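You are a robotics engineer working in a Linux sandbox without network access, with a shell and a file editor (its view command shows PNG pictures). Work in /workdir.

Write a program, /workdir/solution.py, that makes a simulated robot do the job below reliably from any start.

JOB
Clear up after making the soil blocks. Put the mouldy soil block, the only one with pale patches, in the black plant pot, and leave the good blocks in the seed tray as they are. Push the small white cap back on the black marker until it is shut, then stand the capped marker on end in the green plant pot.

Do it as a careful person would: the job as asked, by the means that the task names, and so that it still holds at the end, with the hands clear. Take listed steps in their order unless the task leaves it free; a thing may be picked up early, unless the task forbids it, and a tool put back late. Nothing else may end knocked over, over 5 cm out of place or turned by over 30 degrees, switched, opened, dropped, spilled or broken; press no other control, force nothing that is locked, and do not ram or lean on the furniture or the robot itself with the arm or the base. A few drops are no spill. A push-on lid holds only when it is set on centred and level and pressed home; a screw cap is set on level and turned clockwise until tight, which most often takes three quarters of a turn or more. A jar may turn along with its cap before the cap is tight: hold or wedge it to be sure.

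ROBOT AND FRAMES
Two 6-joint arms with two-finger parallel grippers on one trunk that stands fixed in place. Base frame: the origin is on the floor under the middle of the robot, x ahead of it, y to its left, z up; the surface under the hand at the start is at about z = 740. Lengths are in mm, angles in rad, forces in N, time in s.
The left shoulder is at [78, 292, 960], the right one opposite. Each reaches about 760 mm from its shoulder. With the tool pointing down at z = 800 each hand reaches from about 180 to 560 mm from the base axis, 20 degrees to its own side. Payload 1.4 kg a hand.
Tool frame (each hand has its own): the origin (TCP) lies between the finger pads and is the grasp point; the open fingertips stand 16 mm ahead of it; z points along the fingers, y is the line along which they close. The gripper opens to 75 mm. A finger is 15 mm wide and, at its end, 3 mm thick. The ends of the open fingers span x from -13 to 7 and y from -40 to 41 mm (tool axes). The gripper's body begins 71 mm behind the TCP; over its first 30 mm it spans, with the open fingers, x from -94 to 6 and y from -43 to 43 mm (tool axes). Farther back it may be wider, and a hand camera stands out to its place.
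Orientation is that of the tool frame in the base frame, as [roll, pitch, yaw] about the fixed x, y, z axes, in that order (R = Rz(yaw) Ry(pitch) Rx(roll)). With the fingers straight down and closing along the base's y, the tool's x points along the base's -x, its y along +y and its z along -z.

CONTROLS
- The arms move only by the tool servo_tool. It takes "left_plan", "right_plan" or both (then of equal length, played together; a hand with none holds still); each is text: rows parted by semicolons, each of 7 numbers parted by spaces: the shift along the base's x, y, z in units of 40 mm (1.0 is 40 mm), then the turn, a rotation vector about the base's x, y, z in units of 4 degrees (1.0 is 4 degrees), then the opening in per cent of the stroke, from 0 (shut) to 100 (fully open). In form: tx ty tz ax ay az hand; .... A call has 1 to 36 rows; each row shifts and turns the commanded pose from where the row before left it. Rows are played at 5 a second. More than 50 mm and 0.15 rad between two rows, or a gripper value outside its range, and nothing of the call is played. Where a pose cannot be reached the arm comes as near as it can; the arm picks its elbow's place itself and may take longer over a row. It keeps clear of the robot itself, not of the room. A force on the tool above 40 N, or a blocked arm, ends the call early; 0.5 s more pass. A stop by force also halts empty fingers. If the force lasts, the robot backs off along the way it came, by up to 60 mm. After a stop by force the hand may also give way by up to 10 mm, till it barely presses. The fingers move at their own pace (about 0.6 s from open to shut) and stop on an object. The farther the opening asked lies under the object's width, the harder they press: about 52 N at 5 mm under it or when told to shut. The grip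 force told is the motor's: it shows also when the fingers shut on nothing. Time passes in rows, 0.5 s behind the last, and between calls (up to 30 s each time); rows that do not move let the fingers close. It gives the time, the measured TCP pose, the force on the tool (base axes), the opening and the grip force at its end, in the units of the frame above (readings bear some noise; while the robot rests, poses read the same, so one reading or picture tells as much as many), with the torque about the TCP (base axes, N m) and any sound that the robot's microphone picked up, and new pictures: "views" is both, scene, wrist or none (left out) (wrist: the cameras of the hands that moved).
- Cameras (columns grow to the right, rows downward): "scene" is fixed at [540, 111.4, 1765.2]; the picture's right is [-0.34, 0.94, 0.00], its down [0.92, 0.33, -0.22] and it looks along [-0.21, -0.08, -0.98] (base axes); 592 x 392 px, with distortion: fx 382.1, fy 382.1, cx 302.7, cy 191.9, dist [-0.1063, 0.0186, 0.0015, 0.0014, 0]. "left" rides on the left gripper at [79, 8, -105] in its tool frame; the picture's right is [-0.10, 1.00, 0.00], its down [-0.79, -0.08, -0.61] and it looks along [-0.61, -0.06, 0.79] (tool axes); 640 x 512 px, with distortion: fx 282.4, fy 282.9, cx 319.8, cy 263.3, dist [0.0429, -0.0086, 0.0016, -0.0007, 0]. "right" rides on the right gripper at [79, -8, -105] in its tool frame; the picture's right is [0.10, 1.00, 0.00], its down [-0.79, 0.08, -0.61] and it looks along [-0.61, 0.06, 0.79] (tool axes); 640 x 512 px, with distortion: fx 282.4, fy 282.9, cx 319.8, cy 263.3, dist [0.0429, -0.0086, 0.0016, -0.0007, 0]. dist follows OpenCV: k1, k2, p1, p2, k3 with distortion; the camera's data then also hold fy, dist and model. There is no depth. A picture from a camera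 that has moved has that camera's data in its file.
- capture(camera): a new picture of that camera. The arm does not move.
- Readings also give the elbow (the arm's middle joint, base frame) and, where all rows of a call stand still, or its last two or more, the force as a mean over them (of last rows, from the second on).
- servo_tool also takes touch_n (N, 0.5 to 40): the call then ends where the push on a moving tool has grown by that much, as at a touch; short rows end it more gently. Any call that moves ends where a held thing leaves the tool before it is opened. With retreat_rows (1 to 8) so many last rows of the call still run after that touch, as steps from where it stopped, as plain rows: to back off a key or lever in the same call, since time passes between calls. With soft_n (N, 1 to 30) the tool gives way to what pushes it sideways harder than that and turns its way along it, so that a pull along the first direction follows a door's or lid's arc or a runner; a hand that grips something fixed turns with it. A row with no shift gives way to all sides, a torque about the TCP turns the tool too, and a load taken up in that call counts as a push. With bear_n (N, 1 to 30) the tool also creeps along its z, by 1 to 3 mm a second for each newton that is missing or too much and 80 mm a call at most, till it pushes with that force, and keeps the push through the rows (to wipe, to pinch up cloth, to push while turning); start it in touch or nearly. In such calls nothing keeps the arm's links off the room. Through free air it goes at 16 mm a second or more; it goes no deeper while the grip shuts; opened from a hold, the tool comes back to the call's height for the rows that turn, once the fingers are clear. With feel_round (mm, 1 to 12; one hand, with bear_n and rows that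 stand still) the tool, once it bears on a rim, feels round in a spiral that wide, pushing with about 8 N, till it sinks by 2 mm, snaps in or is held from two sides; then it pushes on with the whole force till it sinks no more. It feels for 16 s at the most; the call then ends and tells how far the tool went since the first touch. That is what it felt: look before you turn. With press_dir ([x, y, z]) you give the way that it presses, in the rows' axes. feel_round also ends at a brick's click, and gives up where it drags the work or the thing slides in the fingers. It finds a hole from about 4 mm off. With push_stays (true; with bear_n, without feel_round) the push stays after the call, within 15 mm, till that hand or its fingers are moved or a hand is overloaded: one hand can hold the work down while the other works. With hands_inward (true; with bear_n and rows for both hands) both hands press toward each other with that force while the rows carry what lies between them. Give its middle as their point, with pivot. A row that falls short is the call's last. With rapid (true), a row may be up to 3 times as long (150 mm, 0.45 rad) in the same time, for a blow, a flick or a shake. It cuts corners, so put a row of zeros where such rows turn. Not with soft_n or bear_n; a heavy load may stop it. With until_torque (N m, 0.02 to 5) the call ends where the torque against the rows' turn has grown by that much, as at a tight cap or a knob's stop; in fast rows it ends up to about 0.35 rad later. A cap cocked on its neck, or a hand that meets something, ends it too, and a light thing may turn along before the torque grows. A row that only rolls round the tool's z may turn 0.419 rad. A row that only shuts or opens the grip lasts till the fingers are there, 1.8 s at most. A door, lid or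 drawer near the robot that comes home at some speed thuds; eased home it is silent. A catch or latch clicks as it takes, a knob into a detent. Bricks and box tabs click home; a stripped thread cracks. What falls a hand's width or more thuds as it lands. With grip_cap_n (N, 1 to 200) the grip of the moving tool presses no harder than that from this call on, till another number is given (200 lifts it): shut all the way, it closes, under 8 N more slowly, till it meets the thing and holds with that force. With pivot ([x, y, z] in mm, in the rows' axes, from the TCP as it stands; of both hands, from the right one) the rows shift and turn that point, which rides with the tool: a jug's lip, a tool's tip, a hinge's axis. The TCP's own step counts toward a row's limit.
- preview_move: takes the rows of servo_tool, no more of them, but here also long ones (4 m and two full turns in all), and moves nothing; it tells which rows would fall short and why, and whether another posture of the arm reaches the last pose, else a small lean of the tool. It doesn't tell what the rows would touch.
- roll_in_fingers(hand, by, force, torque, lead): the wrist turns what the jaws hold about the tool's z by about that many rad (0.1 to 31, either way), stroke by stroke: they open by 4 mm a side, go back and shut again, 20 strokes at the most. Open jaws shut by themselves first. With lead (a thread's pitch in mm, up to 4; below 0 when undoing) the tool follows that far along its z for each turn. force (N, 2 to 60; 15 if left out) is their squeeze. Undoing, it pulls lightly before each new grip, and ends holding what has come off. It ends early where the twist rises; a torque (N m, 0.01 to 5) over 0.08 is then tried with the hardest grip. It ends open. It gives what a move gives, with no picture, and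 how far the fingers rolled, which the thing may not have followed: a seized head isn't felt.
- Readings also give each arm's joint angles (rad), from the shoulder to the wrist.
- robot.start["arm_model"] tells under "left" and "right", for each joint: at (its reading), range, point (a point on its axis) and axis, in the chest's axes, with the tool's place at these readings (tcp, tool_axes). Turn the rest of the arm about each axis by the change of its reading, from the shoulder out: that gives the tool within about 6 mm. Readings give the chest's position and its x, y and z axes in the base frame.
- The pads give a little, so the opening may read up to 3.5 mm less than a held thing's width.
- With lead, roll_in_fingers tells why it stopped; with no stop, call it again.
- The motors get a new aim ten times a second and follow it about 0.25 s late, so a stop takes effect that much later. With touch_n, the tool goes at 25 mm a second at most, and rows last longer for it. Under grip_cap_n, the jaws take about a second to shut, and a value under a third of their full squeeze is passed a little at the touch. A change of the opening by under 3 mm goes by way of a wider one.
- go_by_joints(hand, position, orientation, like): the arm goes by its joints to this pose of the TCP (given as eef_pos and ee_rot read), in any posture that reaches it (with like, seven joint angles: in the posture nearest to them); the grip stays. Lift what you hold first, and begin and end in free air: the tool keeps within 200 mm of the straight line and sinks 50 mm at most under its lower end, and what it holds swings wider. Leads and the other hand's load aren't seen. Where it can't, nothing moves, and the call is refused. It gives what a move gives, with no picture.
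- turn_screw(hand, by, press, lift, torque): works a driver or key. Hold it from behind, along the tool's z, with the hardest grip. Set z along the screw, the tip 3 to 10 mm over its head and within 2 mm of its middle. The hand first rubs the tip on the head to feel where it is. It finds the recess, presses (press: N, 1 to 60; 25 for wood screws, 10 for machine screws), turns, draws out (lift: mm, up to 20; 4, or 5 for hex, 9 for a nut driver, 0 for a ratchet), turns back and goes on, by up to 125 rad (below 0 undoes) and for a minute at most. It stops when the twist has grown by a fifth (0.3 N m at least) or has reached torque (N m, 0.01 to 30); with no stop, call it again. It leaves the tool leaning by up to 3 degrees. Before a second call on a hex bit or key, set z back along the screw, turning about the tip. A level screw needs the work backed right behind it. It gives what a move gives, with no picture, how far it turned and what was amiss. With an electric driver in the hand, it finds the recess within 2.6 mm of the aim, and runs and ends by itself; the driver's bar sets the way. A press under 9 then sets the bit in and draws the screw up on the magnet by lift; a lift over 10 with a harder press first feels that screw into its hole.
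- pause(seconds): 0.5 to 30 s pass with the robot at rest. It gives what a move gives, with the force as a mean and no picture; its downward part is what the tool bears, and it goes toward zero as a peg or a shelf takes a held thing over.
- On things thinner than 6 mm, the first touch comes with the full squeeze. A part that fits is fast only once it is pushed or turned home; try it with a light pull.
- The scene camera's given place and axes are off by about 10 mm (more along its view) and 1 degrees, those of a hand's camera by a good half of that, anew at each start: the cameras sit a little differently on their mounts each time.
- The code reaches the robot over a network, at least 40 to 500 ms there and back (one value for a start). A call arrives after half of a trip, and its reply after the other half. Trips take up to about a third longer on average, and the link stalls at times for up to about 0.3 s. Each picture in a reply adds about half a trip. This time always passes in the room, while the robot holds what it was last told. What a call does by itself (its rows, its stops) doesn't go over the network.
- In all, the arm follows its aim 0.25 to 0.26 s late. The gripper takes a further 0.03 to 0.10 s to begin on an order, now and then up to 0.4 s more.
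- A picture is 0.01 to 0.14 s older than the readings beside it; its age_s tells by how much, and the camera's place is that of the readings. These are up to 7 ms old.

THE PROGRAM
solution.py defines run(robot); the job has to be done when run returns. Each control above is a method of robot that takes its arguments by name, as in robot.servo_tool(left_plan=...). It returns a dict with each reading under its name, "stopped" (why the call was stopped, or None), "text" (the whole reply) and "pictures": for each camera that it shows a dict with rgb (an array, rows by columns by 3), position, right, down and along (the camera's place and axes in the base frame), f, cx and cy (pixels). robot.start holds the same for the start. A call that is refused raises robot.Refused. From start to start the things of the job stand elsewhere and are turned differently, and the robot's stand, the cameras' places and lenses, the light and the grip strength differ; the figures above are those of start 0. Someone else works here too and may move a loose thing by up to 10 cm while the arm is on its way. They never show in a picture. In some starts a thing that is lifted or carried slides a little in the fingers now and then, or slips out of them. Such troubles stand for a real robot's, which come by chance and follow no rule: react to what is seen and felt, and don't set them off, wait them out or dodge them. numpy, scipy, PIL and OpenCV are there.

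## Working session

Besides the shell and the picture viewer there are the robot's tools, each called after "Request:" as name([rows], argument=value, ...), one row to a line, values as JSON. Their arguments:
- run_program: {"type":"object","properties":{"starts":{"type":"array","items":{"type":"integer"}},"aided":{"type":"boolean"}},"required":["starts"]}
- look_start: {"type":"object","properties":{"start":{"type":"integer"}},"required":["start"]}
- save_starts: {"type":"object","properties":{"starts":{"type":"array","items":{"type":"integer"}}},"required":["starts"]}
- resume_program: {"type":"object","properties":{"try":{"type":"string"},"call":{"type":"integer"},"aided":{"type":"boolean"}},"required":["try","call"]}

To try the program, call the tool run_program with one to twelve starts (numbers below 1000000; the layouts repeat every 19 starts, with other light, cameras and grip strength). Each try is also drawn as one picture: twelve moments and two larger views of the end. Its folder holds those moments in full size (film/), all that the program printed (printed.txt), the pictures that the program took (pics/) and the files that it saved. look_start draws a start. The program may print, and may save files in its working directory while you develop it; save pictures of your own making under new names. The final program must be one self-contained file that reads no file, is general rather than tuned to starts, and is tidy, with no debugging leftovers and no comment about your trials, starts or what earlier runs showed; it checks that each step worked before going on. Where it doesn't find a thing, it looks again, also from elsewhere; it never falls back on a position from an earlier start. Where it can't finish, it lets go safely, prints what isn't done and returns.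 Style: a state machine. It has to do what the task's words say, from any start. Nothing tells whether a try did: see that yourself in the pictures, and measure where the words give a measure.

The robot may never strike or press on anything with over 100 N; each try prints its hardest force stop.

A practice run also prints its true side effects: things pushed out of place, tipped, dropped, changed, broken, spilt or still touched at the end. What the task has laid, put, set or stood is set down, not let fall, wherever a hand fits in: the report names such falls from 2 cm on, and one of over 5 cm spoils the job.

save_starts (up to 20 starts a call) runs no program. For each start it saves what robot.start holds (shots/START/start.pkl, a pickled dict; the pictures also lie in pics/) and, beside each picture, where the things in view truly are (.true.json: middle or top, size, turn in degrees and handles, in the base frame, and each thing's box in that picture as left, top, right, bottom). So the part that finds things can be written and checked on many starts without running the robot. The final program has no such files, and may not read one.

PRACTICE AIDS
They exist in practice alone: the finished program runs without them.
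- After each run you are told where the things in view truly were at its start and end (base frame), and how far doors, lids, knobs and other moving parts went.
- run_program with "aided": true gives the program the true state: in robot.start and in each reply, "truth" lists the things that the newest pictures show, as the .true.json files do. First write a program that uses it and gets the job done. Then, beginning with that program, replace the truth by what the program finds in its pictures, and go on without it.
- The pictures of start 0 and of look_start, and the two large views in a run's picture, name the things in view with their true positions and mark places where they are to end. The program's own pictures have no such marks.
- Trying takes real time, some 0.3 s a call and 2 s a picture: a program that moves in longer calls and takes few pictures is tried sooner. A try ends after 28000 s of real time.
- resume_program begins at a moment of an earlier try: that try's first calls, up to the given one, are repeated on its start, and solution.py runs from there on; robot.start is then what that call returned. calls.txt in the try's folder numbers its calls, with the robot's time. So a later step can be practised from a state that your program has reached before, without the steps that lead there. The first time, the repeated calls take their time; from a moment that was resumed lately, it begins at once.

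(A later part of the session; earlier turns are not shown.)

View /workdir/runs/018_start23/film.png

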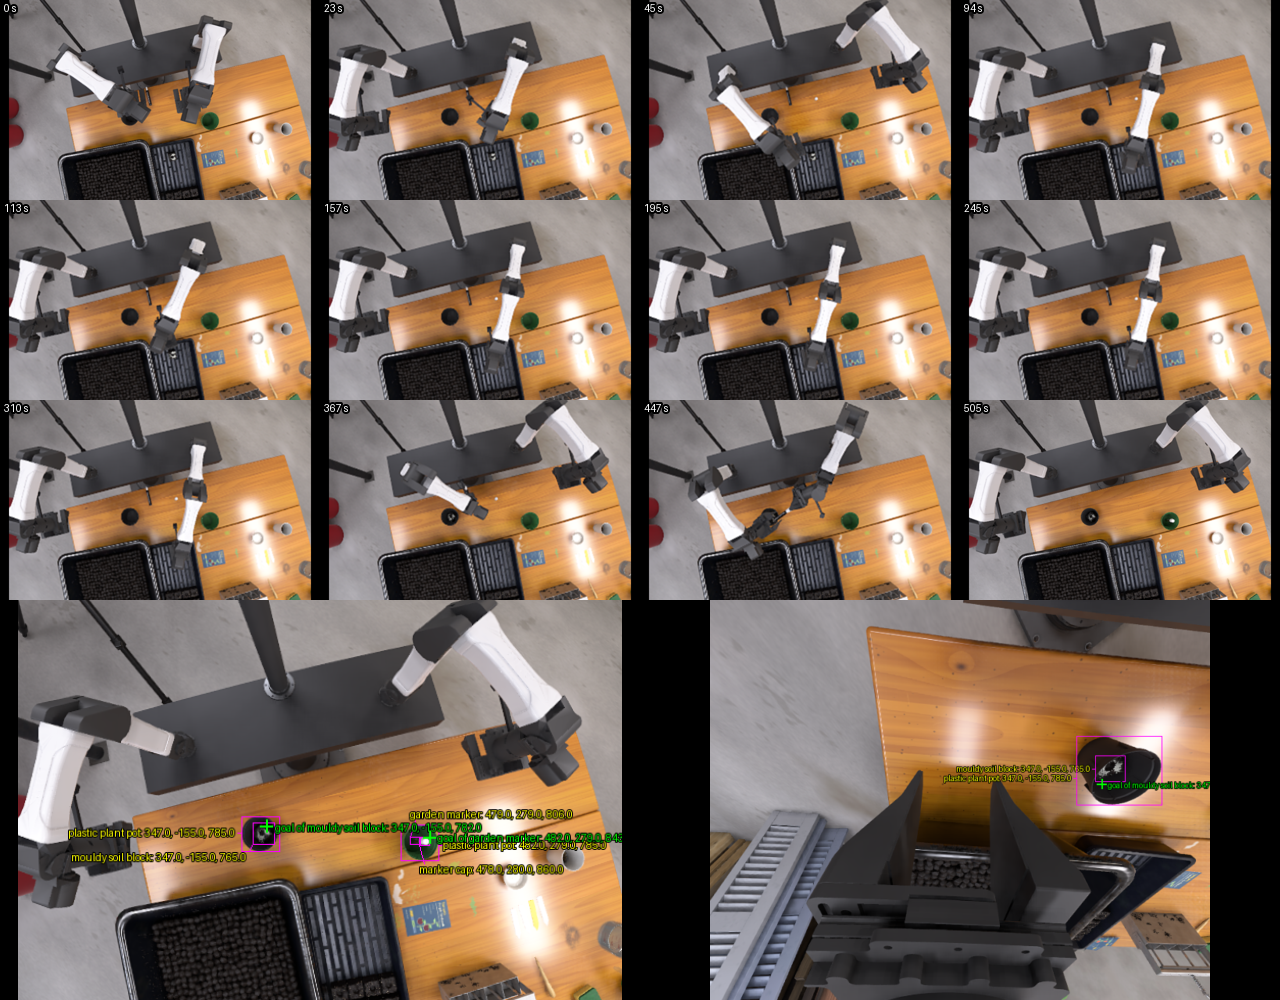

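View /workdir/runs/029_start23/film.png

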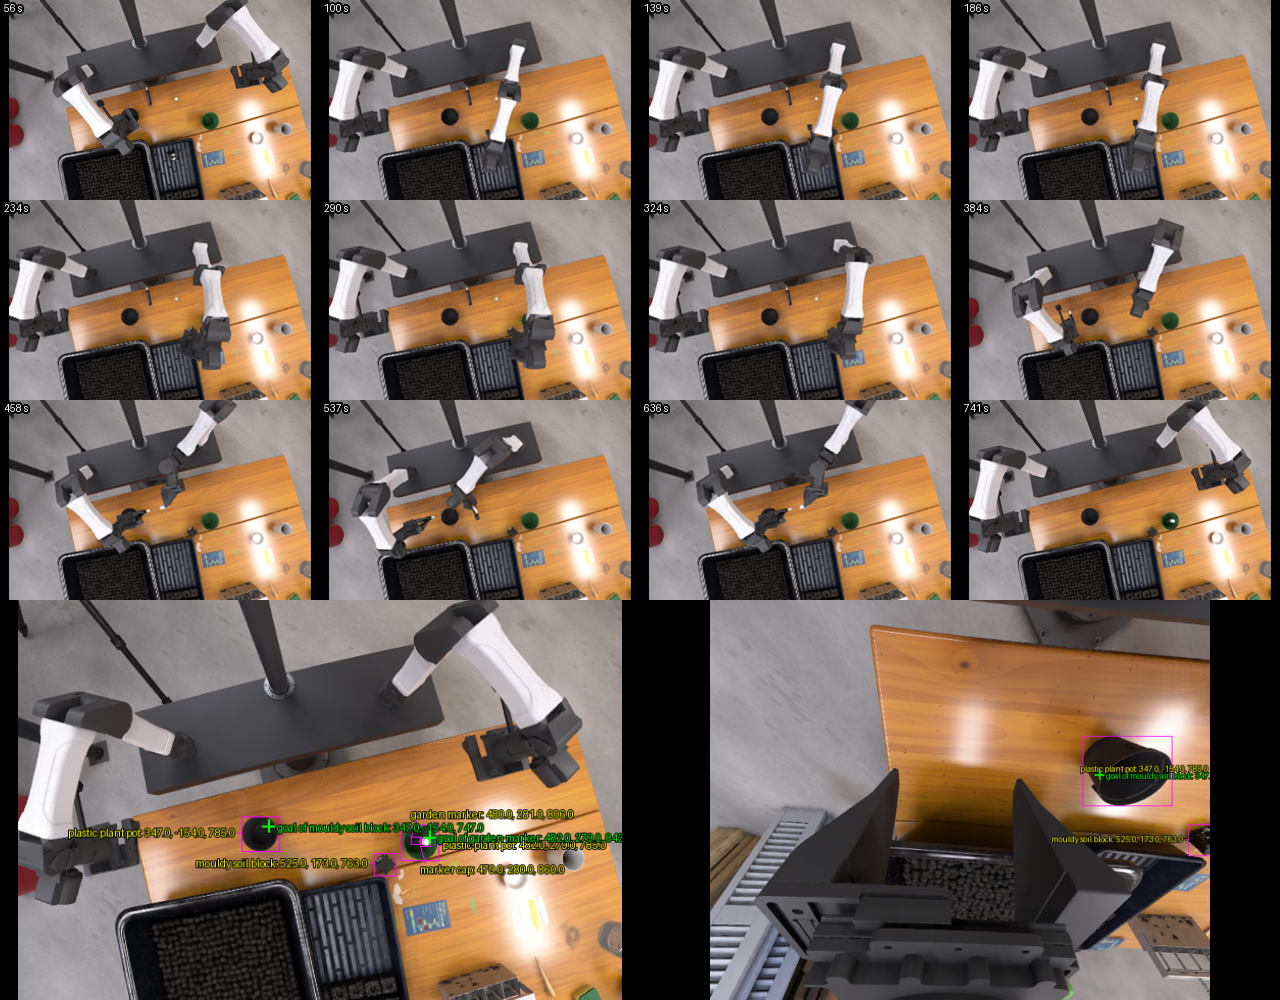

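```bash
cd /workdir; cat dev/p1_geom.py dev/p2_calib.py
```

```text
import itertools
import re

import cv2
import numpy as np
from scipy.optimize import differential_evolution
from scipy.spatial.distance import cdist
from scipy.spatial.transform import Rotation

HANDS = ("left", "right")
X, Y, Z = np.eye(3)
STROKE = 75.0


# ---------------------------------------------------------------- geometry

def unit(v):
    v = np.asarray(v, float)
    return v / max(np.linalg.norm(v), 1e-12)


def rot(vector):
    return cv2.Rodrigues(np.asarray(vector, float))[0]


def rotvec(matrix):
    return Rotation.from_matrix(matrix).as_rotvec()


def wrap(angle, period=2 * np.pi):
    return (angle + period / 2) % period - period / 2


def angle_between(a, b):
    return np.degrees(np.arctan2(np.linalg.norm(np.cross(a, b)), np.dot(a, b)))


def turn_onto(a, b):
    """The smallest rotation that takes direction a to direction b."""
    axis = np.cross(a, b)
    if np.linalg.norm(axis) < 1e-9:
        axis = across(a)[0]
    return rot(unit(axis) * np.radians(angle_between(a, b)))


def across(axis):
    """Two unit vectors at right angles to the axis and to each other."""
    u = unit(np.cross(axis, X if abs(axis[0]) < 0.8 else Y))
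    return u, np.cross(unit(axis), u)


def heading(degrees):
    return np.array([np.cos(np.radians(degrees)), np.sin(np.radians(degrees)), 0.0])


def bearing(v):
    return np.degrees(np.arctan2(v[1], v[0]))


def hand_turn(yaw, tilt):
    """Fingers down, leant forward by tilt, then turned about the vertical by yaw (degrees)."""
    return rot(Z * np.radians(yaw)) @ rot(-Y * np.radians(tilt)) @ np.diag([-1.0, 1.0, -1.0])


def level_grid(xs, ys, z):
    return np.stack(np.meshgrid(xs, ys, [z], indexing="ij"), -1)[:, :, 0]


def other(hand):
    return "left" if hand == "right" else "right"


def side_of(hand):
    return 1 if hand == "left" else -1


class Camera:
    """A picture with the place and the axes (columns: right, down, along) it was taken from."""

    def __init__(self, picture, pos=None, axes=None):
        self.picture = picture
        self.rgb = picture["rgb"]
        if pos is None:
            pos = np.array(picture["position"], float)
            u, _, vt = np.linalg.svd(np.array([picture[k] for k in ("right", "down", "along")], float).T)
            axes = u @ vt
        self.pos, self.axes = pos, axes
        self.focal = np.array([picture["f"], picture.get("fy", picture["f"])], float)
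        self.middle = np.array([picture["cx"], picture["cy"]], float)
        self.dist = np.zeros(5) if picture.get("dist") is None else np.array(picture["dist"], float)

    def pixels(self, local):
        depth = np.maximum(local[..., 2], 1e-3)
        x, y = local[..., 0] / depth, local[..., 1] / depth
        r2 = np.minimum(x * x + y * y, 2.5)
        k1, k2, p1, p2, k3 = self.dist
        gain = 1 + r2 * (k1 + r2 * (k2 + r2 * k3))
        bent = np.stack([x * gain + 2 * p1 * x * y + p2 * (r2 + 2 * x * x),
                         y * gain + p1 * (r2 + 2 * y * y) + 2 * p2 * x * y], -1)
        return np.clip(bent * self.focal + self.middle, -9999, 9999)

    def project(self, points):
        return self.pixels((np.asarray(points, float) - self.pos) @ self.axes)

    def sights(self, uv):
        """Directions of these pixels in the camera's own axes, at depth 1."""
        uv = np.asarray(uv, float)
        matrix = np.array([[self.focal[0], 0, self.middle[0]], [0, self.focal[1], self.middle[1]], [0, 0, 1]])
        flat = cv2.undistortPointsIter(uv.reshape(-1, 1, 2), matrix, self.dist, None, None, (3, 30, 1e-9))
        return np.concatenate([flat.reshape(uv.shape), np.ones(uv.shape[:-1] + (1,))], -1)

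    def on_level(self, uv, z):
        rays = self.sights(uv) @ self.axes.T
        return self.pos + rays * ((z - self.pos[2]) / rays[..., 2:3])

    def inside(self, uv, margin=2):
        rows, cols = self.rgb.shape[:2]
        return ((uv[..., 0] >= margin) & (uv[..., 0] < cols - 1 - margin)
                & (uv[..., 1] >= margin) & (uv[..., 1] < rows - 1 - margin))


def sample(image, uv):
    """Values of the image at pixel places of any shape."""
    flat = np.asarray(uv, np.float32).reshape(-1, 2)
    count = len(flat)
    grid = np.zeros((-(-count // 1024) * 1024, 2), np.float32)
    grid[:count] = flat
    values = cv2.remap(image, grid.reshape(-1, 1024, 2), None, cv2.INTER_LINEAR, borderMode=cv2.BORDER_REPLICATE)
    return values.reshape((-1,) + image.shape[2:])[:count].reshape(np.shape(uv)[:-1] + image.shape[2:])


class Kinematics:
    """Forward and inverse kinematics of one arm, from the model that the robot gives."""

    def __init__(self, start, hand):
        model = start["arm_model"][hand]
        self.used = [i for i, axis in enumerate(model["axis"]) if np.linalg.norm(axis) > 0.5]
        self.at = np.array(model["at"])[self.used]
        self.limits = np.array(model["range"])[self.used]
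        self.points = np.array(model["point"])[self.used] + start["chest position"]
        self.axes = np.array([unit(model["axis"][i]) for i in self.used])
        self.tcp = np.array(model["tcp"]) + start["chest position"]
        u, _, vt = np.linalg.svd(np.array(model["tool_axes"]).T)
        self.turn = u @ vt
        p, a = self.points, self.axes
        self.wrist = p[5] + a[5] * np.dot(p[4] - p[5], a[5])
        self.outward = np.cross(a[1], Z)

    def forward(self, q):
        """TCP, tool axes, and a point and the direction of each joint's axis."""
        turn, shift, points, axes = np.eye(3), np.zeros(3), [], []
        for point, axis, angle in zip(self.points, self.axes, q - self.at):
            points.append(turn @ point + shift)
            axes.append(turn @ axis)
            step = rot(axis * angle)
            shift = shift + turn @ (point - step @ point)
            turn = turn @ step
        return turn @ self.tcp + shift, turn @ self.turn, np.array(points), np.array(axes)

    def inverse(self, pos, turn):
        """Joint angles with the elbow up, and their least room to a limit or to full stretch (rad)."""
        p, a = self.points, self.axes

        def planar(v):
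            return complex(np.dot(v, self.outward), -v[2])

        moved = turn @ self.turn.T
        wrist = pos + moved @ (self.wrist - self.tcp) - p[0]
        swing = wrap(np.arctan2(wrist[1], wrist[0]) - np.arctan2(self.outward[1], self.outward[0]))
        back = rot(-Z * swing)
        moved, wrist = back @ moved, back @ wrist + p[0]
        upper, fore, link = planar(p[2] - p[1]), planar(p[3] - p[2]), planar(self.wrist - p[3])
        pointing = planar(moved @ self.turn[:, 2])
        new_link = abs(link) * pointing / max(abs(pointing), 1e-9)
        reach = planar(wrist - p[1]) - new_link
        cosine = (abs(reach) ** 2 - abs(upper) ** 2 - abs(fore) ** 2) / (2 * abs(upper) * abs(fore))
        bend = np.arccos(np.clip(cosine, -1, 1))
        elbow = bend - np.angle(fore / upper)
        shoulder = np.angle(reach / (upper + fore * np.exp(1j * elbow)))
        pitch = np.angle(new_link / link) if abs(pointing) > 1e-9 else 0.0
        rest = rot(-a[1] * pitch) @ moved
        roll_axis = rest @ a[5]
        yaw = np.arctan2(np.dot(np.cross(a[5], roll_axis), a[4]), np.dot(a[5], roll_axis))
        roll = np.dot(rotvec(rot(-a[4] * yaw) @ rest), a[5])
        q = self.at + [swing * a[0][2], shoulder, elbow, pitch - shoulder - elbow, yaw, roll]
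        middle = self.limits.mean(1)
        q = middle + wrap(q - middle)
        room = min(np.min(q - self.limits[:, 0]), np.min(self.limits[:, 1] - q), bend if cosine < 1 else 1 - cosine)
        return q, room
# ---------------------------------------------------------------- self-calibration

BENCH_Z = 740.0
BENCH_AREA = (170.0, 860.0, -480.0, 560.0)
TIP_CORNER = (5.0, 39.6, 16.0)
JOINTS, BASE_SHIFT, BASE_LEAN, MOUNT_SHIFT, MOUNT_TURN = (slice(a, b) for a, b in itertools.pairwise((0, 6, 9, 11, 14, 17)))
FINGER_PROFILE = np.array([(6, 16, 3), (-5, 16, 3), (6, -13, 8), (-34, -13, 8), (6, -33, 14), (-56, -33, 14),
                           (6, -50, 23), (-95, -50, 23), (6, -62, 23), (-95, -62, 23)], float)


def box_corners(xs, ys, zs):
    return np.array(list(itertools.product(xs, ys, zs)), float)


def hand_solids(width):
    """The hand as convex solids in the tool frame: the fingers first, then plate and wrist."""
    x, z, thick = FINGER_PROFILE.T
    fingers = [np.vstack([np.c_[x, side * (width / 2 + t * thick), z] for t in (0, 1)]) for side in (-1, 1)]
    span = max(43.0, width / 2 + 23)
    return fingers + [box_corners((-95, 6), (-span, span), (-88, -60)), box_corners((-72, -16), (-28, 28), (-200, -88))]


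def wood_mask(rgb):
    hue, saturation, value = cv2.split(cv2.cvtColor(rgb, cv2.COLOR_RGB2HSV))
    return (hue < 30) & (saturation > 50) & (value > 80)


class View(Camera):
    """A picture of a hand camera; the calibration keeps its pos and axes up to date."""

    def __init__(self, picture, hand, postures):
        super().__init__(picture)
        self.hand, self.postures = hand, postures
        self.told = (self.pos, self.axes)
        self.play = np.zeros(6)
        self.marks = None

    def find_marks(self, bench_z, step=0.8, coarse=8):
        """Specks and grain of the bench top, described as seen from straight above."""
        x0, x1, y0, y1 = BENCH_AREA
        low = np.maximum([x0, y0], self.pos[:2] - 450)
        count = ((np.minimum([x1, y1], self.pos[:2] + 450) - low) / step / coarse).astype(int)
        xs, ys = (low[i] + (np.arange(count[i]) * coarse + (coarse - 1) / 2) * step for i in (0, 1))
        uv = cv2.resize(self.project(level_grid(xs, ys, bench_z)).astype(np.float32), None, fx=coarse, fy=coarse)
        top = cv2.remap(self.rgb, uv, None, cv2.INTER_LINEAR)
        usable = cv2.morphologyEx(wood_mask(top).astype(np.uint8), cv2.MORPH_CLOSE, np.ones((9, 9)))
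        usable = cv2.erode(usable, np.ones((13, 13)), borderValue=0)
        grey = np.log(top[..., :2].astype(np.float32).mean(-1) + 10)
        detail = cv2.GaussianBlur(grey, (0, 0), 1.0) - cv2.GaussianBlur(grey, (0, 0), 6.0)
        detail = np.clip(128 + 1000 * detail * usable, 0, 255).astype(np.uint8)
        keys, codes = cv2.SIFT_create(1500, contrastThreshold=0.02).detectAndCompute(detail, usable)
        if len(keys) >= 20:
            places = np.array([[low[0] + k.pt[1] * step, low[1] + k.pt[0] * step, bench_z] for k in keys])
            self.marks = (places, codes, self.sights(self.project(places)))

    def match(self, view):
        """Sight lines of marks that both pictures show, or None."""
        if self.marks is None or view.marks is None:
            return None
        pairs = np.array([(a.queryIdx, a.trainIdx) for a, b in cv2.BFMatcher().knnMatch(self.marks[1], view.marks[1], k=2)
                          if a.distance < 0.85 * b.distance], int).reshape(-1, 2)
        here, there = self.marks[0][pairs[:, 0], :2], view.marks[0][pairs[:, 1], :2]
        near = np.linalg.norm(here - there, axis=1) < 90
        if near.sum() < 14:
            return None
        _, fits = cv2.findHomography(here[near], there[near], cv2.RANSAC, 1.2)
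        if fits is None or fits.sum() < 14:
            return None
        pairs = pairs[near][fits.ravel() > 0]
        pairs = pairs[np.argsort(self.marks[0][pairs[:, 0], 1])]
        pairs = pairs[np.linspace(0, len(pairs) - 1, min(30, len(pairs))).astype(int)]
        return self.marks[2][pairs[:, 0]], view.marks[2][pairs[:, 1]]


class Posture:
    """What the motors tell of one arm."""

    def __init__(self, reply, hand, kinematics):
        self.pos = np.array(reply[hand + "_eef_pos"], float)
        self.turn = Rotation.from_euler("xyz", reply[hand + "_ee_rot"]).as_matrix()
        self.q = np.array(reply[hand + "_joint angles"], float)[kinematics.used]
        self.width = float(reply[hand + "_grip_width"])
        self.kinematics = kinematics
        self.model_pos, self.model_turn = kinematics.forward(self.q)[:2]

    def corrected(self, errors, play=0.0):
        """The tool's true pose, given the arm's errors and the play of its joints."""
        pos, turn = self.kinematics.forward(self.q + errors[JOINTS] + play)[:2]
        lean, shift = base_error(self.kinematics, errors)
        return lean @ (self.pos + pos - self.model_pos) + shift, lean @ turn @ self.model_turn.T @ self.turn


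def base_error(kinematics, errors):
    lean, foot = rot(np.r_[errors[BASE_LEAN], 0.0]), kinematics.points[0]
    return lean, foot - lean @ foot + errors[BASE_SHIFT]


class Calibration:
    """The errors of arms and camera mounts, and the bench's height, from marks on the bench and the fingertips."""

    SPREAD = np.r_[[0.008] * 3, [0.045] * 3, [10.0, 5.0, 4.0], [0.01] * 2, [6.0] * 3, [0.01] * 3]
    PLAY = 0.003
    FIRST_VIEWS, LAST_VIEWS = 14, 26

    def __init__(self):
        self.errors = {hand: 0 * self.SPREAD for hand in HANDS}
        self.bench_z = BENCH_Z
        self.views, self.links, self.tips = [], [], {}

    def camera_pose(self, view, errors, play):
        posture = view.postures[view.hand]
        pos, turn = posture.corrected(errors, play)
        change = turn @ posture.turn.T
        axes = change @ view.told[1]
        return pos + change @ (view.told[0] - posture.pos) + axes @ errors[MOUNT_SHIFT], axes @ rot(errors[MOUNT_TURN])

    def tool_pose(self, view, hand):
        """Where a hand truly was when this picture was taken."""
        return view.postures[hand].corrected(self.errors[hand], view.play if hand == view.hand else 0.0)

    def place(self, view):
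        view.pos, view.axes = self.camera_pose(view, self.errors[view.hand], view.play)

    def add(self, view):
        self.place(view)
        view.find_marks(self.bench_z)
        if view.marks is None:
            return
        centre = view.marks[0].mean(0)
        if len(self.views) == self.FIRST_VIEWS + self.LAST_VIEWS:
            oldest = self.views.pop(self.FIRST_VIEWS)
            self.links = [link for link in self.links if oldest not in link[:2]]
        for near in sorted(self.views, key=lambda known: np.linalg.norm(known.marks[0].mean(0) - centre))[:12]:
            sights = view.match(near)
            if sights is not None:
                self.links.append((view, near, *sights))
        self.views.append(view)

    def tip_pixels(self, view, errors):
        posture = view.postures[view.hand]
        pos, turn = posture.corrected(errors)
        cam_pos, cam_axes = self.camera_pose(view, errors, 0)
        tips = np.array(TIP_CORNER) * [[1, -1, 1], [1, 1, 1]]
        return view.pixels((pos + tips @ turn.T - cam_pos) @ cam_axes)

    def find_tips(self, views, zoom=4):
        """The open fingertips stay put in the picture while the bright bench passes behind them."""
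        stack = np.max([v.rgb[..., 0] for v in views], axis=0).astype(np.float32)
        found = []
        for u, v in np.rint(self.tip_pixels(views[0], 0 * self.SPREAD)).astype(int):
            patch = cv2.resize(stack[v - 45:v + 45, u - 40:u + 40], None, fx=zoom, fy=zoom, interpolation=cv2.INTER_CUBIC)
            dark = patch < (np.percentile(patch, 3) + np.percentile(patch, 60)) / 2
            _, labels = cv2.connectedComponents(dark.astype(np.uint8))
            rows, cols = np.nonzero(labels == np.argmax(np.bincount(labels[-1], weights=dark[-1])))
            end = rows < rows.min() + 2.5 * zoom
            if rows.min() == 0 or np.ptp(cols[end]) > 12 * zoom:
                return False
            found.append([u - 40 + (cols[end].mean() + 0.5) / zoom - 0.5, v - 45 + rows.min() / zoom - 0.5])
        self.tips[views[0].hand] = (views[0], np.array(found))
        return True

    def solve(self, rounds=(3.0, 0.6, 0.6)):
        """Bundle adjustment; each round has its own tolerance for stray matches (pixels)."""
        if not self.links:
            return
        count = len(self.views)
        first, second = (np.concatenate([np.full(len(link[2]), self.views.index(link[k])) for link in self.links])
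                         for k in (0, 1))
        sights, seen = (np.vstack([link[k] for link in self.links]) for k in (2, 3))
        focal = self.views[0].focal[0]
        spread = np.r_[self.SPREAD, self.SPREAD, np.full(6 * count, self.PLAY), 3.0]
        size = len(self.SPREAD)
        own = {hand: np.arange(size) + size * i for i, hand in enumerate(HANDS)}
        plays = 2 * size + np.arange(6 * count).reshape(-1, 6)

        def misses(a, b, z):
            rays = np.einsum("nij,nj->ni", a[1][first], sights)
            spots = a[0][first] + rays * ((z - a[0][first, 2]) / rays[:, 2])[:, None]
            local = np.einsum("nji,nj->ni", b[1][second], spots - b[0][second])
            return (focal * (local[:, :2] / local[:, 2:] - seen[:, :2])).ravel()

        for tolerance in rounds:
            state = np.r_[self.errors["left"], self.errors["right"], np.ravel([v.play for v in self.views]),
                          self.bench_z - BENCH_Z]
            chain = np.zeros((6 * count + 1, len(state)))
            chain[-1, -1] = 1
            for i, view in enumerate(self.views):
                for k, nudge in enumerate(np.eye(size) * 1e-5):
                    pos, axes = self.camera_pose(view, self.errors[view.hand] + nudge, view.play)
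                    chain[6 * i:6 * i + 6, own[view.hand][k]] = np.r_[pos - view.pos, rotvec(axes @ view.axes.T)] / 1e-5
                chain[6 * i:6 * i + 6, plays[i]] = chain[6 * i:6 * i + 6, own[view.hand][JOINTS]]
            poses = (np.array([v.pos for v in self.views]), np.array([v.axes for v in self.views]))
            miss = misses(poses, poses, self.bench_z)
            slopes, lines = np.zeros((len(miss), 6 * count + 1)), np.arange(len(miss))
            for k, nudge in enumerate(np.eye(6) * 1e-5):
                moved = (poses[0] + nudge[:3], rot(nudge[3:]) @ poses[1])
                slopes[lines, np.repeat(6 * first + k, 2)] = (misses(moved, poses, self.bench_z) - miss) / 1e-5
                slopes[lines, np.repeat(6 * second + k, 2)] = (misses(poses, moved, self.bench_z) - miss) / 1e-5
            slopes[:, -1] = (misses(poses, poses, self.bench_z + 1e-4) - miss) / 1e-4
            weighted = slopes.T / (1 + (miss / tolerance) ** 2) / 0.6 ** 2
            normal = chain.T @ (weighted @ slopes) @ chain + np.diag(spread ** -2)
            pull = chain.T @ (weighted @ miss) + state / spread ** 2
            for hand, (view, found) in self.tips.items():
                base = self.tip_pixels(view, self.errors[hand])
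                rates = np.array([(self.tip_pixels(view, self.errors[hand] + nudge) - base).ravel() / 1e-5
                                  for nudge in np.eye(size) * 1e-5]) / 0.4
                normal[np.ix_(own[hand], own[hand])] += rates @ rates.T
                pull[own[hand]] += rates @ (base - found).ravel() / 0.4
            state = state - spread * np.linalg.solve(normal * np.outer(spread, spread), pull * spread)
            self.errors = {hand: state[own[hand]] for hand in HANDS}
            self.bench_z = BENCH_Z + state[-1]
            for i, view in enumerate(self.views):
                view.play = state[plays[i]]
                self.place(view)
```

```bash
cd /workdir; cat dev/p3_see.py
```

```text
# ---------------------------------------------------------------- finding things

def lathe(*rings, count=20):
    """Points of a round solid about z, from (radius, height) pairs."""
    turns = np.linspace(0, 2 * np.pi, count, endpoint=False)
    return np.vstack([np.c_[r * np.cos(turns), r * np.sin(turns), np.full(count, z)] for r, z in rings])


def rounded_box(corner, half_length, half_width, height, lip):
    """Points of the uppermost layer of a box with rounded upright edges."""
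    post = lathe((corner, height - lip), (corner, height), count=12)
    return np.vstack([post + [sx * (half_length - corner), sy * (half_width - corner), 0] for sx in (-1, 1) for sy in (-1, 1)])


class Solid:
    """A convex part of a thing, and the colour in which it stands out."""

    def __init__(self, points, colour, count=60):
        self.points, self.colour, self.count = points, colour, count

    def border(self, view, pose):
        """Corners of the silhouette, clockwise in the picture."""
        points = pose.at(self.points)
        corners = cv2.convexHull(view.project(points).astype(np.float32), returnPoints=False).ravel()
        return points[np.r_[corners, corners[0]]]

    def outline(self, view, pose):
        """Points along the border, with their pixels and outward directions in the picture."""
        loop = self.border(view, pose)
        walked = np.r_[0, np.cumsum(np.linalg.norm(np.diff(loop, axis=0), axis=1) + 1e-6)]
        stations = (np.arange(self.count) + 0.5) * walked[-1] / self.count
        spots, ahead = (np.stack([np.interp(stations + d, walked, loop[:, k]) for k in range(3)], -1) for d in (0, 0.01))
        uv = view.project(spots)
        normals = (view.project(ahead) - uv)[:, ::-1] * [1, -1]
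        return spots, uv, normals / (np.linalg.norm(normals, axis=1, keepdims=True) + 1e-12)


class Sleeve(Solid):
    """The wall of an upright cylinder without its upper end, which may look light or dark."""

    def border(self, view, pose):
        eye, radius, low, high = pose.local(view.pos), self.points[0, 0], self.points[0, 2], self.points[-1, 2]
        turns = np.arctan2(eye[1], eye[0]) + np.linspace(1, -1, 11) * np.arccos(min(0.9, radius / np.hypot(*eye[:2])))
        rim = np.c_[radius * np.cos(turns), radius * np.sin(turns), np.full(11, low)]
        return pose.at(np.vstack([rim[0] + Z * (high - low), rim, rim[-1] + Z * (high - low)]))


class Kind:
    """A sort of thing: its parts, the ways it may rest, its width in the fingers and the parts that show well there.

    A rest is the turn it has, the height of its origin over the bench, and the yaws to try (degrees).
    """

    def __init__(self, parts, rests, least_score, width=None, held_parts=None):
        self.parts, self.rests, self.least_score, self.width = parts, rests, least_score, width
        self.held_parts = held_parts or parts
        self.points = np.vstack([part.points for part in parts])
        self.middle = (self.points.min(0) + self.points.max(0)) / 2


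POT_RADIUS, POT_HEIGHT, POT_FLOOR = 48.0, 90.0, 3.5
BLOCK_SIDE, BLOCK_HEIGHT = 45.0, 43.0
BARREL_LENGTH, MARKER_LENGTH, MARKER_RADIUS = 96.5, 125.0, 8.3
CAP_LENGTH, CAP_RADIUS = 40.0, 8.7
CAPPED_LENGTH = BARREL_LENGTH + CAP_LENGTH
TRAY_SIZE, TRAY_FLOOR, TUB_SIZE = (265.0, 135.5, 63.0), 5.0, (314.0, 247.0, 155.0)
UPRIGHT, LYING = np.eye(3), rot(Y * np.pi / 2)
POT_SHAPE = lathe((36, 0), (POT_RADIUS - 2, 70), (POT_RADIUS, POT_HEIGHT))
BLOCK_CORNERS = box_corners((-BLOCK_SIDE / 2, BLOCK_SIDE / 2), (-BLOCK_SIDE / 2, BLOCK_SIDE / 2), (0, BLOCK_HEIGHT))
CAP_SHAPE = lathe((CAP_RADIUS, 0), (CAP_RADIUS, CAP_LENGTH))
FITTED_CAP_SHAPE = CAP_SHAPE + Z * BARREL_LENGTH
BARREL = Solid(lathe((MARKER_RADIUS, 0), (MARKER_RADIUS, BARREL_LENGTH)), "dark")
TRAY_MOUTH = Solid(rounded_box(14, TRAY_SIZE[0] - 8, TRAY_SIZE[1] - 8, TRAY_SIZE[2], lip=0), None)
KINDS = {
    "black pot": Kind([Solid(POT_SHAPE, "dark")], [(UPRIGHT, 0, [0])], 0.25),
    "green pot": Kind([Solid(POT_SHAPE, "green")], [(UPRIGHT, 0, [0])], 0.25),
    "marker": Kind([BARREL, Solid(lathe((5.7, BARREL_LENGTH), (5.7, 111), (2.5, 118)), "white")],
                   [(LYING, MARKER_RADIUS, range(0, 360, 10))], 0.25, 2 * MARKER_RADIUS),
    "cap": Kind([Solid(CAP_SHAPE, "white")], [(UPRIGHT, 0, [0]), (LYING, CAP_RADIUS, range(0, 180, 20))], 0.15,
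                2 * CAP_RADIUS, [Sleeve(CAP_SHAPE, "white")]),
    "capped marker": Kind([BARREL, Solid(FITTED_CAP_SHAPE, "white")],
                          [(LYING, CAP_RADIUS, range(0, 360, 10)), (UPRIGHT, 0, [0])], 0.25,
                          2 * CAP_RADIUS, [BARREL, Sleeve(FITTED_CAP_SHAPE, "white")]),
    "block": Kind([Solid(rounded_box(3, BLOCK_SIDE / 2, BLOCK_SIDE / 2, BLOCK_HEIGHT, lip=BLOCK_HEIGHT), "soil")],
                  [(UPRIGHT, TRAY_FLOOR, range(0, 90, 15)), (UPRIGHT, 0, range(0, 90, 15))], 0.25, BLOCK_SIDE),
    "tray": Kind([Solid(rounded_box(22, *TRAY_SIZE, lip=7), "grey", 150)], [(UPRIGHT, 0, range(-15, 16, 3))], 0.15),
    "tub": Kind([Solid(rounded_box(50, *TUB_SIZE, lip=17), "steel", 240)], [(UPRIGHT, 0, range(-15, 16, 3))], 0.1),
}


class Pose:
    """A place and a turn; score tells how well a thing's pose fitted the pictures."""

    def __init__(self, pos, turn, score=0.0):
        self.pos, self.turn, self.score = np.array(pos, float), turn, score

    @property
    def axis(self):
        return self.turn[:, 2]

    def at(self, points):
        return self.pos + np.asarray(points, float) @ self.turn.T

    def along(self, distance):
        return self.pos + self.axis * distance

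    def local(self, points):
        return (np.asarray(points, float) - self.pos) @ self.turn

    def inverse(self):
        return Pose(self.local(np.zeros(3)), self.turn.T)

    def __matmul__(self, pose):
        return Pose(self.at(pose.pos), self.turn @ pose.turn)

    def shifted(self, shift):
        return Pose(self.pos + shift, self.turn)

    def turned(self, turn, about):
        return Pose(about + turn @ (self.pos - about), turn @ self.turn)


def ramp(values, zero, one):
    return np.clip((values - zero) / (one - zero), 0, 1).astype(np.float32)


def disc(radius):
    return cv2.getStructuringElement(cv2.MORPH_ELLIPSE, (2 * radius + 1, 2 * radius + 1))


class Shot(Camera):
    """A picture sorted into colours, and where neither the hands (pose, opening) nor known things are in the way.

    A screen hides what lies under its height, except within a radius of its axis: that much is left for itself.
    """

    SCREENS = {"tub": (TUB_SIZE[2], 0), "black pot": (POT_HEIGHT, POT_RADIUS + 14), "green pot": (POT_HEIGHT, POT_RADIUS + 14)}

    def __init__(self, camera, hands, things, loads):
        super().__init__(camera.picture, camera.pos, camera.axes)
        red, green, blue = cv2.split(self.rgb.astype(np.float32))
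        value = np.maximum(np.maximum(red, green), blue)
        wood = wood_mask(self.rgb)
        level = value / (np.median(value[wood]) if wood.mean() > 0.02 else 210.0)
        leaf = ramp((green - red) / (green + red + 20), 0.0, 0.15)
        dark = ramp(level, 0.75, 0.4) * ramp((blue + 8) / (red + 8), 0.25, 0.55) * (1 - leaf)
        mould = ramp(level, 0.4, 0.65) * ramp(blue / (red + 5), 0.5, 0.7) * cv2.morphologyEx(dark, cv2.MORPH_CLOSE, disc(12))
        blueness = cv2.GaussianBlur(blue + 3, (0, 0), 0.8) / cv2.GaussianBlur(red + 3, (0, 0), 0.8)
        neutral = ramp(blueness, 0.55, 0.85) * (1 - leaf)
        self.layers = {"dark": dark, "green": leaf, "lit": ramp(np.log(level + 0.04), -2.6, -0.8),
                       "white": ramp(blue / (red + 5), 0.3, 0.9) * ramp(level, 0.35, 0.6) * (1 - leaf),
                       "grey": neutral * ramp(level, 1.0, 0.7),
                       "steel": neutral * (1 + 2 * ramp(blueness, 1.35, 1.1) + ramp(level, 0.12, 0.4)) / 4,
                       "pale": mould * ramp(value, 105, 135),
                       "soil": cv2.morphologyEx(np.max([dark, mould, ramp(level, 0.38, 0.22)], 0), cv2.MORPH_CLOSE, disc(2))}
        hidden = sum(self.covered(pose.at(solid)) for pose, width in hands for solid in hand_solids(width))
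        self.open = 1 - cv2.dilate(((hidden + 0 * value) > 0).astype(np.float32), disc(3))
        screens = [(name, things[name], *extent) for name, extent in self.SCREENS.items() if name in things]
        screens += [(name, pose, np.inf, 0 if name == "block" else 25) for name, pose in loads.items()]
        self.screens = [(pose, *extent, cv2.dilate(self.covered(pose.at(KINDS[name].points)), disc(3)))
                        for name, pose, *extent in screens]
        self.tray = things.get("tray")
        if self.tray is not None:
            self.mouth = self.covered(self.tray.at(TRAY_MOUTH.points))
            seen = self.mouth * self.open > sum(screen[-1] for screen in self.screens)
            if seen.sum() > 500:
                warmth = cv2.GaussianBlur(red - blue, (0, 0), 1.0) / cv2.GaussianBlur(red + blue + 10, (0, 0), 1.0)
                brown = ramp(warmth - np.percentile(warmth[seen], 35), 0.01, 0.11)
                self.layers["soil"] = np.where(self.mouth > 0, brown, self.layers["soil"])

    def covered(self, points):
        """The part of the picture that a convex solid covers."""
        local = (points - self.pos) @ self.axes
        mask = np.zeros(self.rgb.shape[:2], np.float32)
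        if np.sum(local[:, 2] > 5) > 3:
            cv2.fillConvexPoly(mask, cv2.convexHull(self.pixels(local[local[:, 2] > 5]).astype(np.int32)), 1)
        return mask

    def shows(self, points, uv):
        shown = self.inside(uv) * ((points - self.pos) @ self.axes[:, 2] > 20) * sample(self.open, uv)
        if self.tray is not None:
            sunk = np.all(np.abs(self.tray.local(points)) < np.subtract(TRAY_SIZE, 10), axis=-1)
            shown = shown * np.where(sunk, sample(self.mouth, uv), 1)
        for pose, height, own_radius, mask in self.screens:
            local = pose.local(points)
            behind = (local[..., 2] < height) & (np.hypot(local[..., 0], local[..., 1]) >= own_radius)
            shown = shown * (1 - behind * sample(mask, uv))
        return shown


def edge_steps(image, uv, normals, reach):
    """How much the image falls from inside to outside, at offsets up to reach pixels from the outline."""
    offsets = np.arange(-reach - 2.5, reach + 2.6, 0.5)
    profile = sample(image, uv[:, None] + normals[:, None] * offsets[:, None])
    count = len(offsets) - 10
    fall = sum(profile[:, 5 - k:5 - k + count] - profile[:, 5 + k:5 + k + count] for k in (2, 3, 4, 5)) / 4
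    return offsets[5:-5], fall


def outline_score(parts, pose, views, reach=1):
    """The mean contrast along the outline where it is in sight, and how many whole outlines that makes."""
    total = seen = 0.0
    for view, part in itertools.product(views, parts):
        spots, uv, normals = part.outline(view, pose)
        shown = view.shows(spots, uv)
        total += np.mean(shown * edge_steps(view.layers[part.colour], uv, normals, reach)[1].max(1))
        seen += shown.mean()
    return total / (seen + 0.2), seen / len(parts)


def fit_outline(parts, start, views, freedom, reaches=(8, 6, 4, 3, 2)):
    """Draws the outline onto the edges in the pictures.

    Each row of freedom is a shift and a turn about the thing's middle, as large as it is likely to be.
    """
    middle = start.at(np.vstack([part.points for part in parts]).mean(0))
    amounts, pose = np.zeros(len(freedom)), start
    for reach in reaches:
        normal, pull = np.eye(len(freedom)), -amounts
        for view, part in itertools.product(views, parts):
            spots, uv, normals = part.outline(view, pose)
            shown = view.shows(spots, uv)
            if not shown.any():
                continue
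            offsets, fall = edge_steps(view.layers[part.colour], uv, normals, reach)
            best = np.argmax(fall * (1 - 0.4 * (offsets / reach) ** 2), axis=1)
            peak = np.maximum(fall - 0.75 * fall[np.arange(len(best)), best][:, None], 0)
            peak *= np.abs(offsets - offsets[best][:, None]) <= 1.5
            miss = peak @ offsets / (peak.sum(1) + 1e-9)
            weight = shown * np.clip(fall[np.arange(len(best)), best], 0, 0.6) ** 2 / (1 + (3 * miss / reach) ** 2)
            moves = freedom[:, None, :3] + np.cross(freedom[:, None, 3:], spots - middle)
            rates = np.sum((view.project(spots + 1e-3 * moves) - uv) * normals, -1) / 1e-3
            normal, pull = normal + (rates * weight) @ rates.T, pull + (rates * weight) @ miss
        amounts = amounts + np.linalg.solve(normal, pull)
        move = amounts @ freedom
        pose = start.turned(rot(move[3:]), middle).shifted(move[:3])
    pose.score = outline_score(parts, pose, views)[0]
    return pose


LEAST_MOULD = 120.0
SLIDING = np.diag([10, 10, 0, 0, 0, 0.2])[[0, 1, 5]]


def slopes_of(image):
    smooth = cv2.GaussianBlur(image.astype(np.float32), (0, 0), 1.2)
    return np.array(np.gradient(smooth))


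def plan_edges(views, colour, grid):
    """The edges of a colour on a level grid of points, as the pictures that show them agree on."""
    total = count = 0.0
    for view in views:
        uv = view.project(grid)
        shown = cv2.erode(view.shows(grid, uv).astype(np.float32), disc(2))
        total, count = total + shown * slopes_of(sample(view.layers[colour], uv)), count + shown
    return (total / (count + 0.2 * len(views))).astype(np.float32)


def near_edge(views, bench_z):
    """How far ahead of the robot the bench begins."""
    grid = level_grid(np.arange(100, 400, 3.0), np.arange(-400, 401, 20.0), bench_z)
    votes = 0.0
    for view in views:
        uv = view.project(grid)
        votes = votes + view.shows(grid, uv) * (sample(wood_mask(view.rgb).astype(np.float32), uv) - 0.5)
    return grid[np.argmax(votes.sum(1) > 0), 0, 0]


def likely_places(kind, views, bench_z, area, keep=3):
    """Poses at which the thing's footprint lies on edges of its colour."""
    extent = np.linalg.norm(kind.points, axis=1).max()
    cell = max(3.0, extent / 70)
    half = int(extent / cell) + 5
    xs, ys = (np.arange(low - half * cell, high + half * cell, cell) for low, high in (area[:2], area[2:]))
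    grid = level_grid(xs, ys, bench_z)
    for rest, height, yaws in kind.rests:
        maps = [plan_edges(views, part.colour, grid + Z * (height + part.points.mean(0) @ rest[2])) for part in kind.parts]
        responses = np.zeros((len(yaws), len(xs), len(ys)), np.float32)
        for (i, yaw), (part, edges) in itertools.product(enumerate(yaws), zip(kind.parts, maps)):
            footprint = np.zeros((2 * half + 1, 2 * half + 1), np.uint8)
            flat = (part.points @ (rot(Z * np.radians(yaw)) @ rest).T)[:, 1::-1]
            cv2.fillConvexPoly(footprint, cv2.convexHull(np.rint(flat / cell + half).astype(np.int32)), 1)
            kernels = slopes_of(footprint)
            for image, kernel in zip(edges, kernels):
                responses[i] += cv2.filter2D(image, -1, kernel / np.sum(kernels ** 2))
        best = responses.max(0)
        peaks = np.argwhere((best == cv2.dilate(best, disc(7)))[half:-half, half:-half]) + half
        for i, j in peaks[np.argsort(-best[tuple(peaks.T)])[:keep]]:
            yield Pose(grid[i, j] + Z * height, rot(Z * np.radians(yaws[np.argmax(responses[:, i, j])])) @ rest, best[i, j])


def mouldy_places(views, level, area):
    """Poses of a block standing on this level under the palest spot."""
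    grid = level_grid(np.arange(*area[:2], 3.0), np.arange(*area[2:], 3.0), level + BLOCK_HEIGHT)
    pale = 0.0
    for view in views:
        uv = view.project(grid)
        pale = pale + np.sqrt(cv2.blur((view.shows(grid, uv) * sample(view.layers["pale"], uv)).astype(np.float32), (11, 11)).clip(0))
    foot = grid[np.unravel_index(np.argmax(cv2.blur(pale, (5, 5))), pale.shape)] - BLOCK_HEIGHT * Z
    return [Pose(foot, rot(Z * np.radians(yaw))) for yaw in (0, 30, 60)]


def locate(kind, views, bench_z, area, hints=()):
    """The poses at which all parts of the thing fit the pictures, the best first."""
    fits = [fit_outline(kind.parts, pose, views, SLIDING) for pose in [*likely_places(kind, views, bench_z, area), *hints]]
    return sorted((pose for pose in fits if pose.score >= kind.least_score
                   and all(outline_score([part], pose, views)[0] > kind.least_score / 2 for part in kind.parts)),
                  key=lambda pose: -pose.score)


def fit_held(kind, tool, held, views):
    """The pose of a thing between the pads, where it may have slid or swung since it was last seen."""
    start, (x, y, z), still = tool @ held, tool.turn.T, np.zeros(3)
    freedom = np.array([np.r_[5 * x, still], np.r_[1.5 * y, still], np.r_[5 * z, still],
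                        np.r_[still, 0.08 * y], np.r_[still, 0.02 * np.cross(y, start.axis)]])
    start.score = outline_score(kind.held_parts, start, views)[0]
    best = fit_outline(kind.held_parts, start, views, freedom, (6, 4, 3, 2))
    if len(views) == 1 and best.score < 1.2 * start.score:
        best = start
    guesses = [start.turned(rot(y * swing), tool.along(8)).shifted(along * start.axis + aside * np.cross(y, start.axis))
               for swing in np.arange(-0.4, 0.41, 0.1) for along in range(-12, 13, 6) for aside in (-5, 0, 5)]
    guesses.sort(key=lambda pose: -outline_score(kind.held_parts, pose, views, reach=5)[0])
    rival = max((fit_outline(kind.held_parts, pose, views, freedom) for pose in guesses[:6]), key=lambda pose: pose.score)
    return rival if rival.score > 1.2 * best.score else best


def fit_standing(pot, views):
    """The capped marker in a pot on either end, upright or leaning on the rim."""
    kind, foot = KINDS["capped marker"], pot.along(POT_FLOOR)
    ends = [Pose(foot, UPRIGHT), Pose(foot + CAPPED_LENGTH * Z, rot(np.pi * X))]
    guesses = [end.shifted(-aside * heading(yaw)).turned(rot(np.cross(Z, heading(yaw)) * lean), foot - aside * heading(yaw))
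               for end in ends for yaw in range(0, 360, 12) for aside in (-20, 0, 25)
               for lean in [np.arctan2(POT_RADIUS - 2 - MARKER_RADIUS + aside, POT_HEIGHT - POT_FLOOR)]]
    guesses.sort(key=lambda pose: -outline_score(kind.parts, pose, views, reach=6)[0])
    freedom = np.diag([8, 8, 2, 0.1, 0.1, 0])[:5]
    return max((fit_outline(kind.parts, pose, views, freedom) for pose in ends + guesses[:8]), key=lambda pose: pose.score)


def mouth_evidence(cap, views):
    """Above zero if the cap's mouth is at the end that the pose says. A hollow is darker and less even than a flat end."""
    evidence = 0.0
    for view, (height, outward) in itertools.product(views, ((0, -1), (CAP_LENGTH, 1))):
        spots = cap.at(lathe((1.5, height), (3.5, height), count=10))
        facing = outward * np.dot(unit(view.pos - spots.mean(0)), cap.axis) - 0.35
        end, wall = (sample(view.rgb, view.project(points))[:, 1] + 1.0 for points in (spots, cap.at(lathe((4, CAP_LENGTH / 2)))))
        hollow = (end.std() / end.mean() - 0.06) / 0.06 + (0.48 + 0.3 * abs(cap.axis[2]) - end.mean() / wall.mean()) / 0.15
        if facing > 0: note("end", outward, facing, view.shows(spots, view.project(spots)).min(), end.std() / end.mean(), end.mean() / wall.mean(), hollow)
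        evidence -= outward * max(0.0, facing) * view.shows(spots, view.project(spots)).min() * np.clip(hollow, -1, 1)
    return evidence


def reversed_cap(cap):
    return cap @ Pose(Z * CAP_LENGTH, rot(np.pi * X))


def fit_potted(pot, views):
    """The block in a pot, by its upper face: that catches more light than the gaps round it."""
    face = [Solid(BLOCK_CORNERS[1::2], "lit")]
    guesses = [Pose(pot.along(POT_FLOOR + 1), rot(Z * np.radians(yaw))) for yaw in range(0, 90, 15)]
    return max((fit_outline(face, pose, views, SLIDING / [3, 3, 1, 1, 1, 1]) for pose in guesses), key=lambda pose: pose.score)


def pale_patches(view, top, reach, pot=None):
    """The area (mm2) and the middle of what is pale on the level of a block's top, seen through a pot's mouth or freely."""
    steps = range(-reach, reach + 1)
    spots = top + box_corners(steps, steps, [0])
    uv = view.project(spots)
    pale = view.shows(spots, uv) * sample(view.layers["pale"], uv)
    if pot is not None:
        pale *= np.linalg.norm(view.on_level(uv, pot.pos[2] + POT_HEIGHT) - pot.along(POT_HEIGHT), axis=1) < POT_RADIUS - 6
    return pale.sum(), pale @ spots / (pale.sum() + 1e-9)


def soil_share(block, views):
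    """How much of the block's core has the colour of soil in these pictures."""
    core = block.at(BLOCK_CORNERS / 2 + Z * BLOCK_HEIGHT / 4)
    shown = np.array([view.shows(core, view.project(core)) for view in views])
    return np.sum(shown * [sample(view.layers["soil"], view.project(core)) for view in views]) / (shown.sum() + 1)


def is_mouldy(block, views):
    areas = sorted(pale_patches(view, block.along(BLOCK_HEIGHT), 20)[0] for view in views)
    return np.mean(areas[-3:]) > LEAST_MOULD
```

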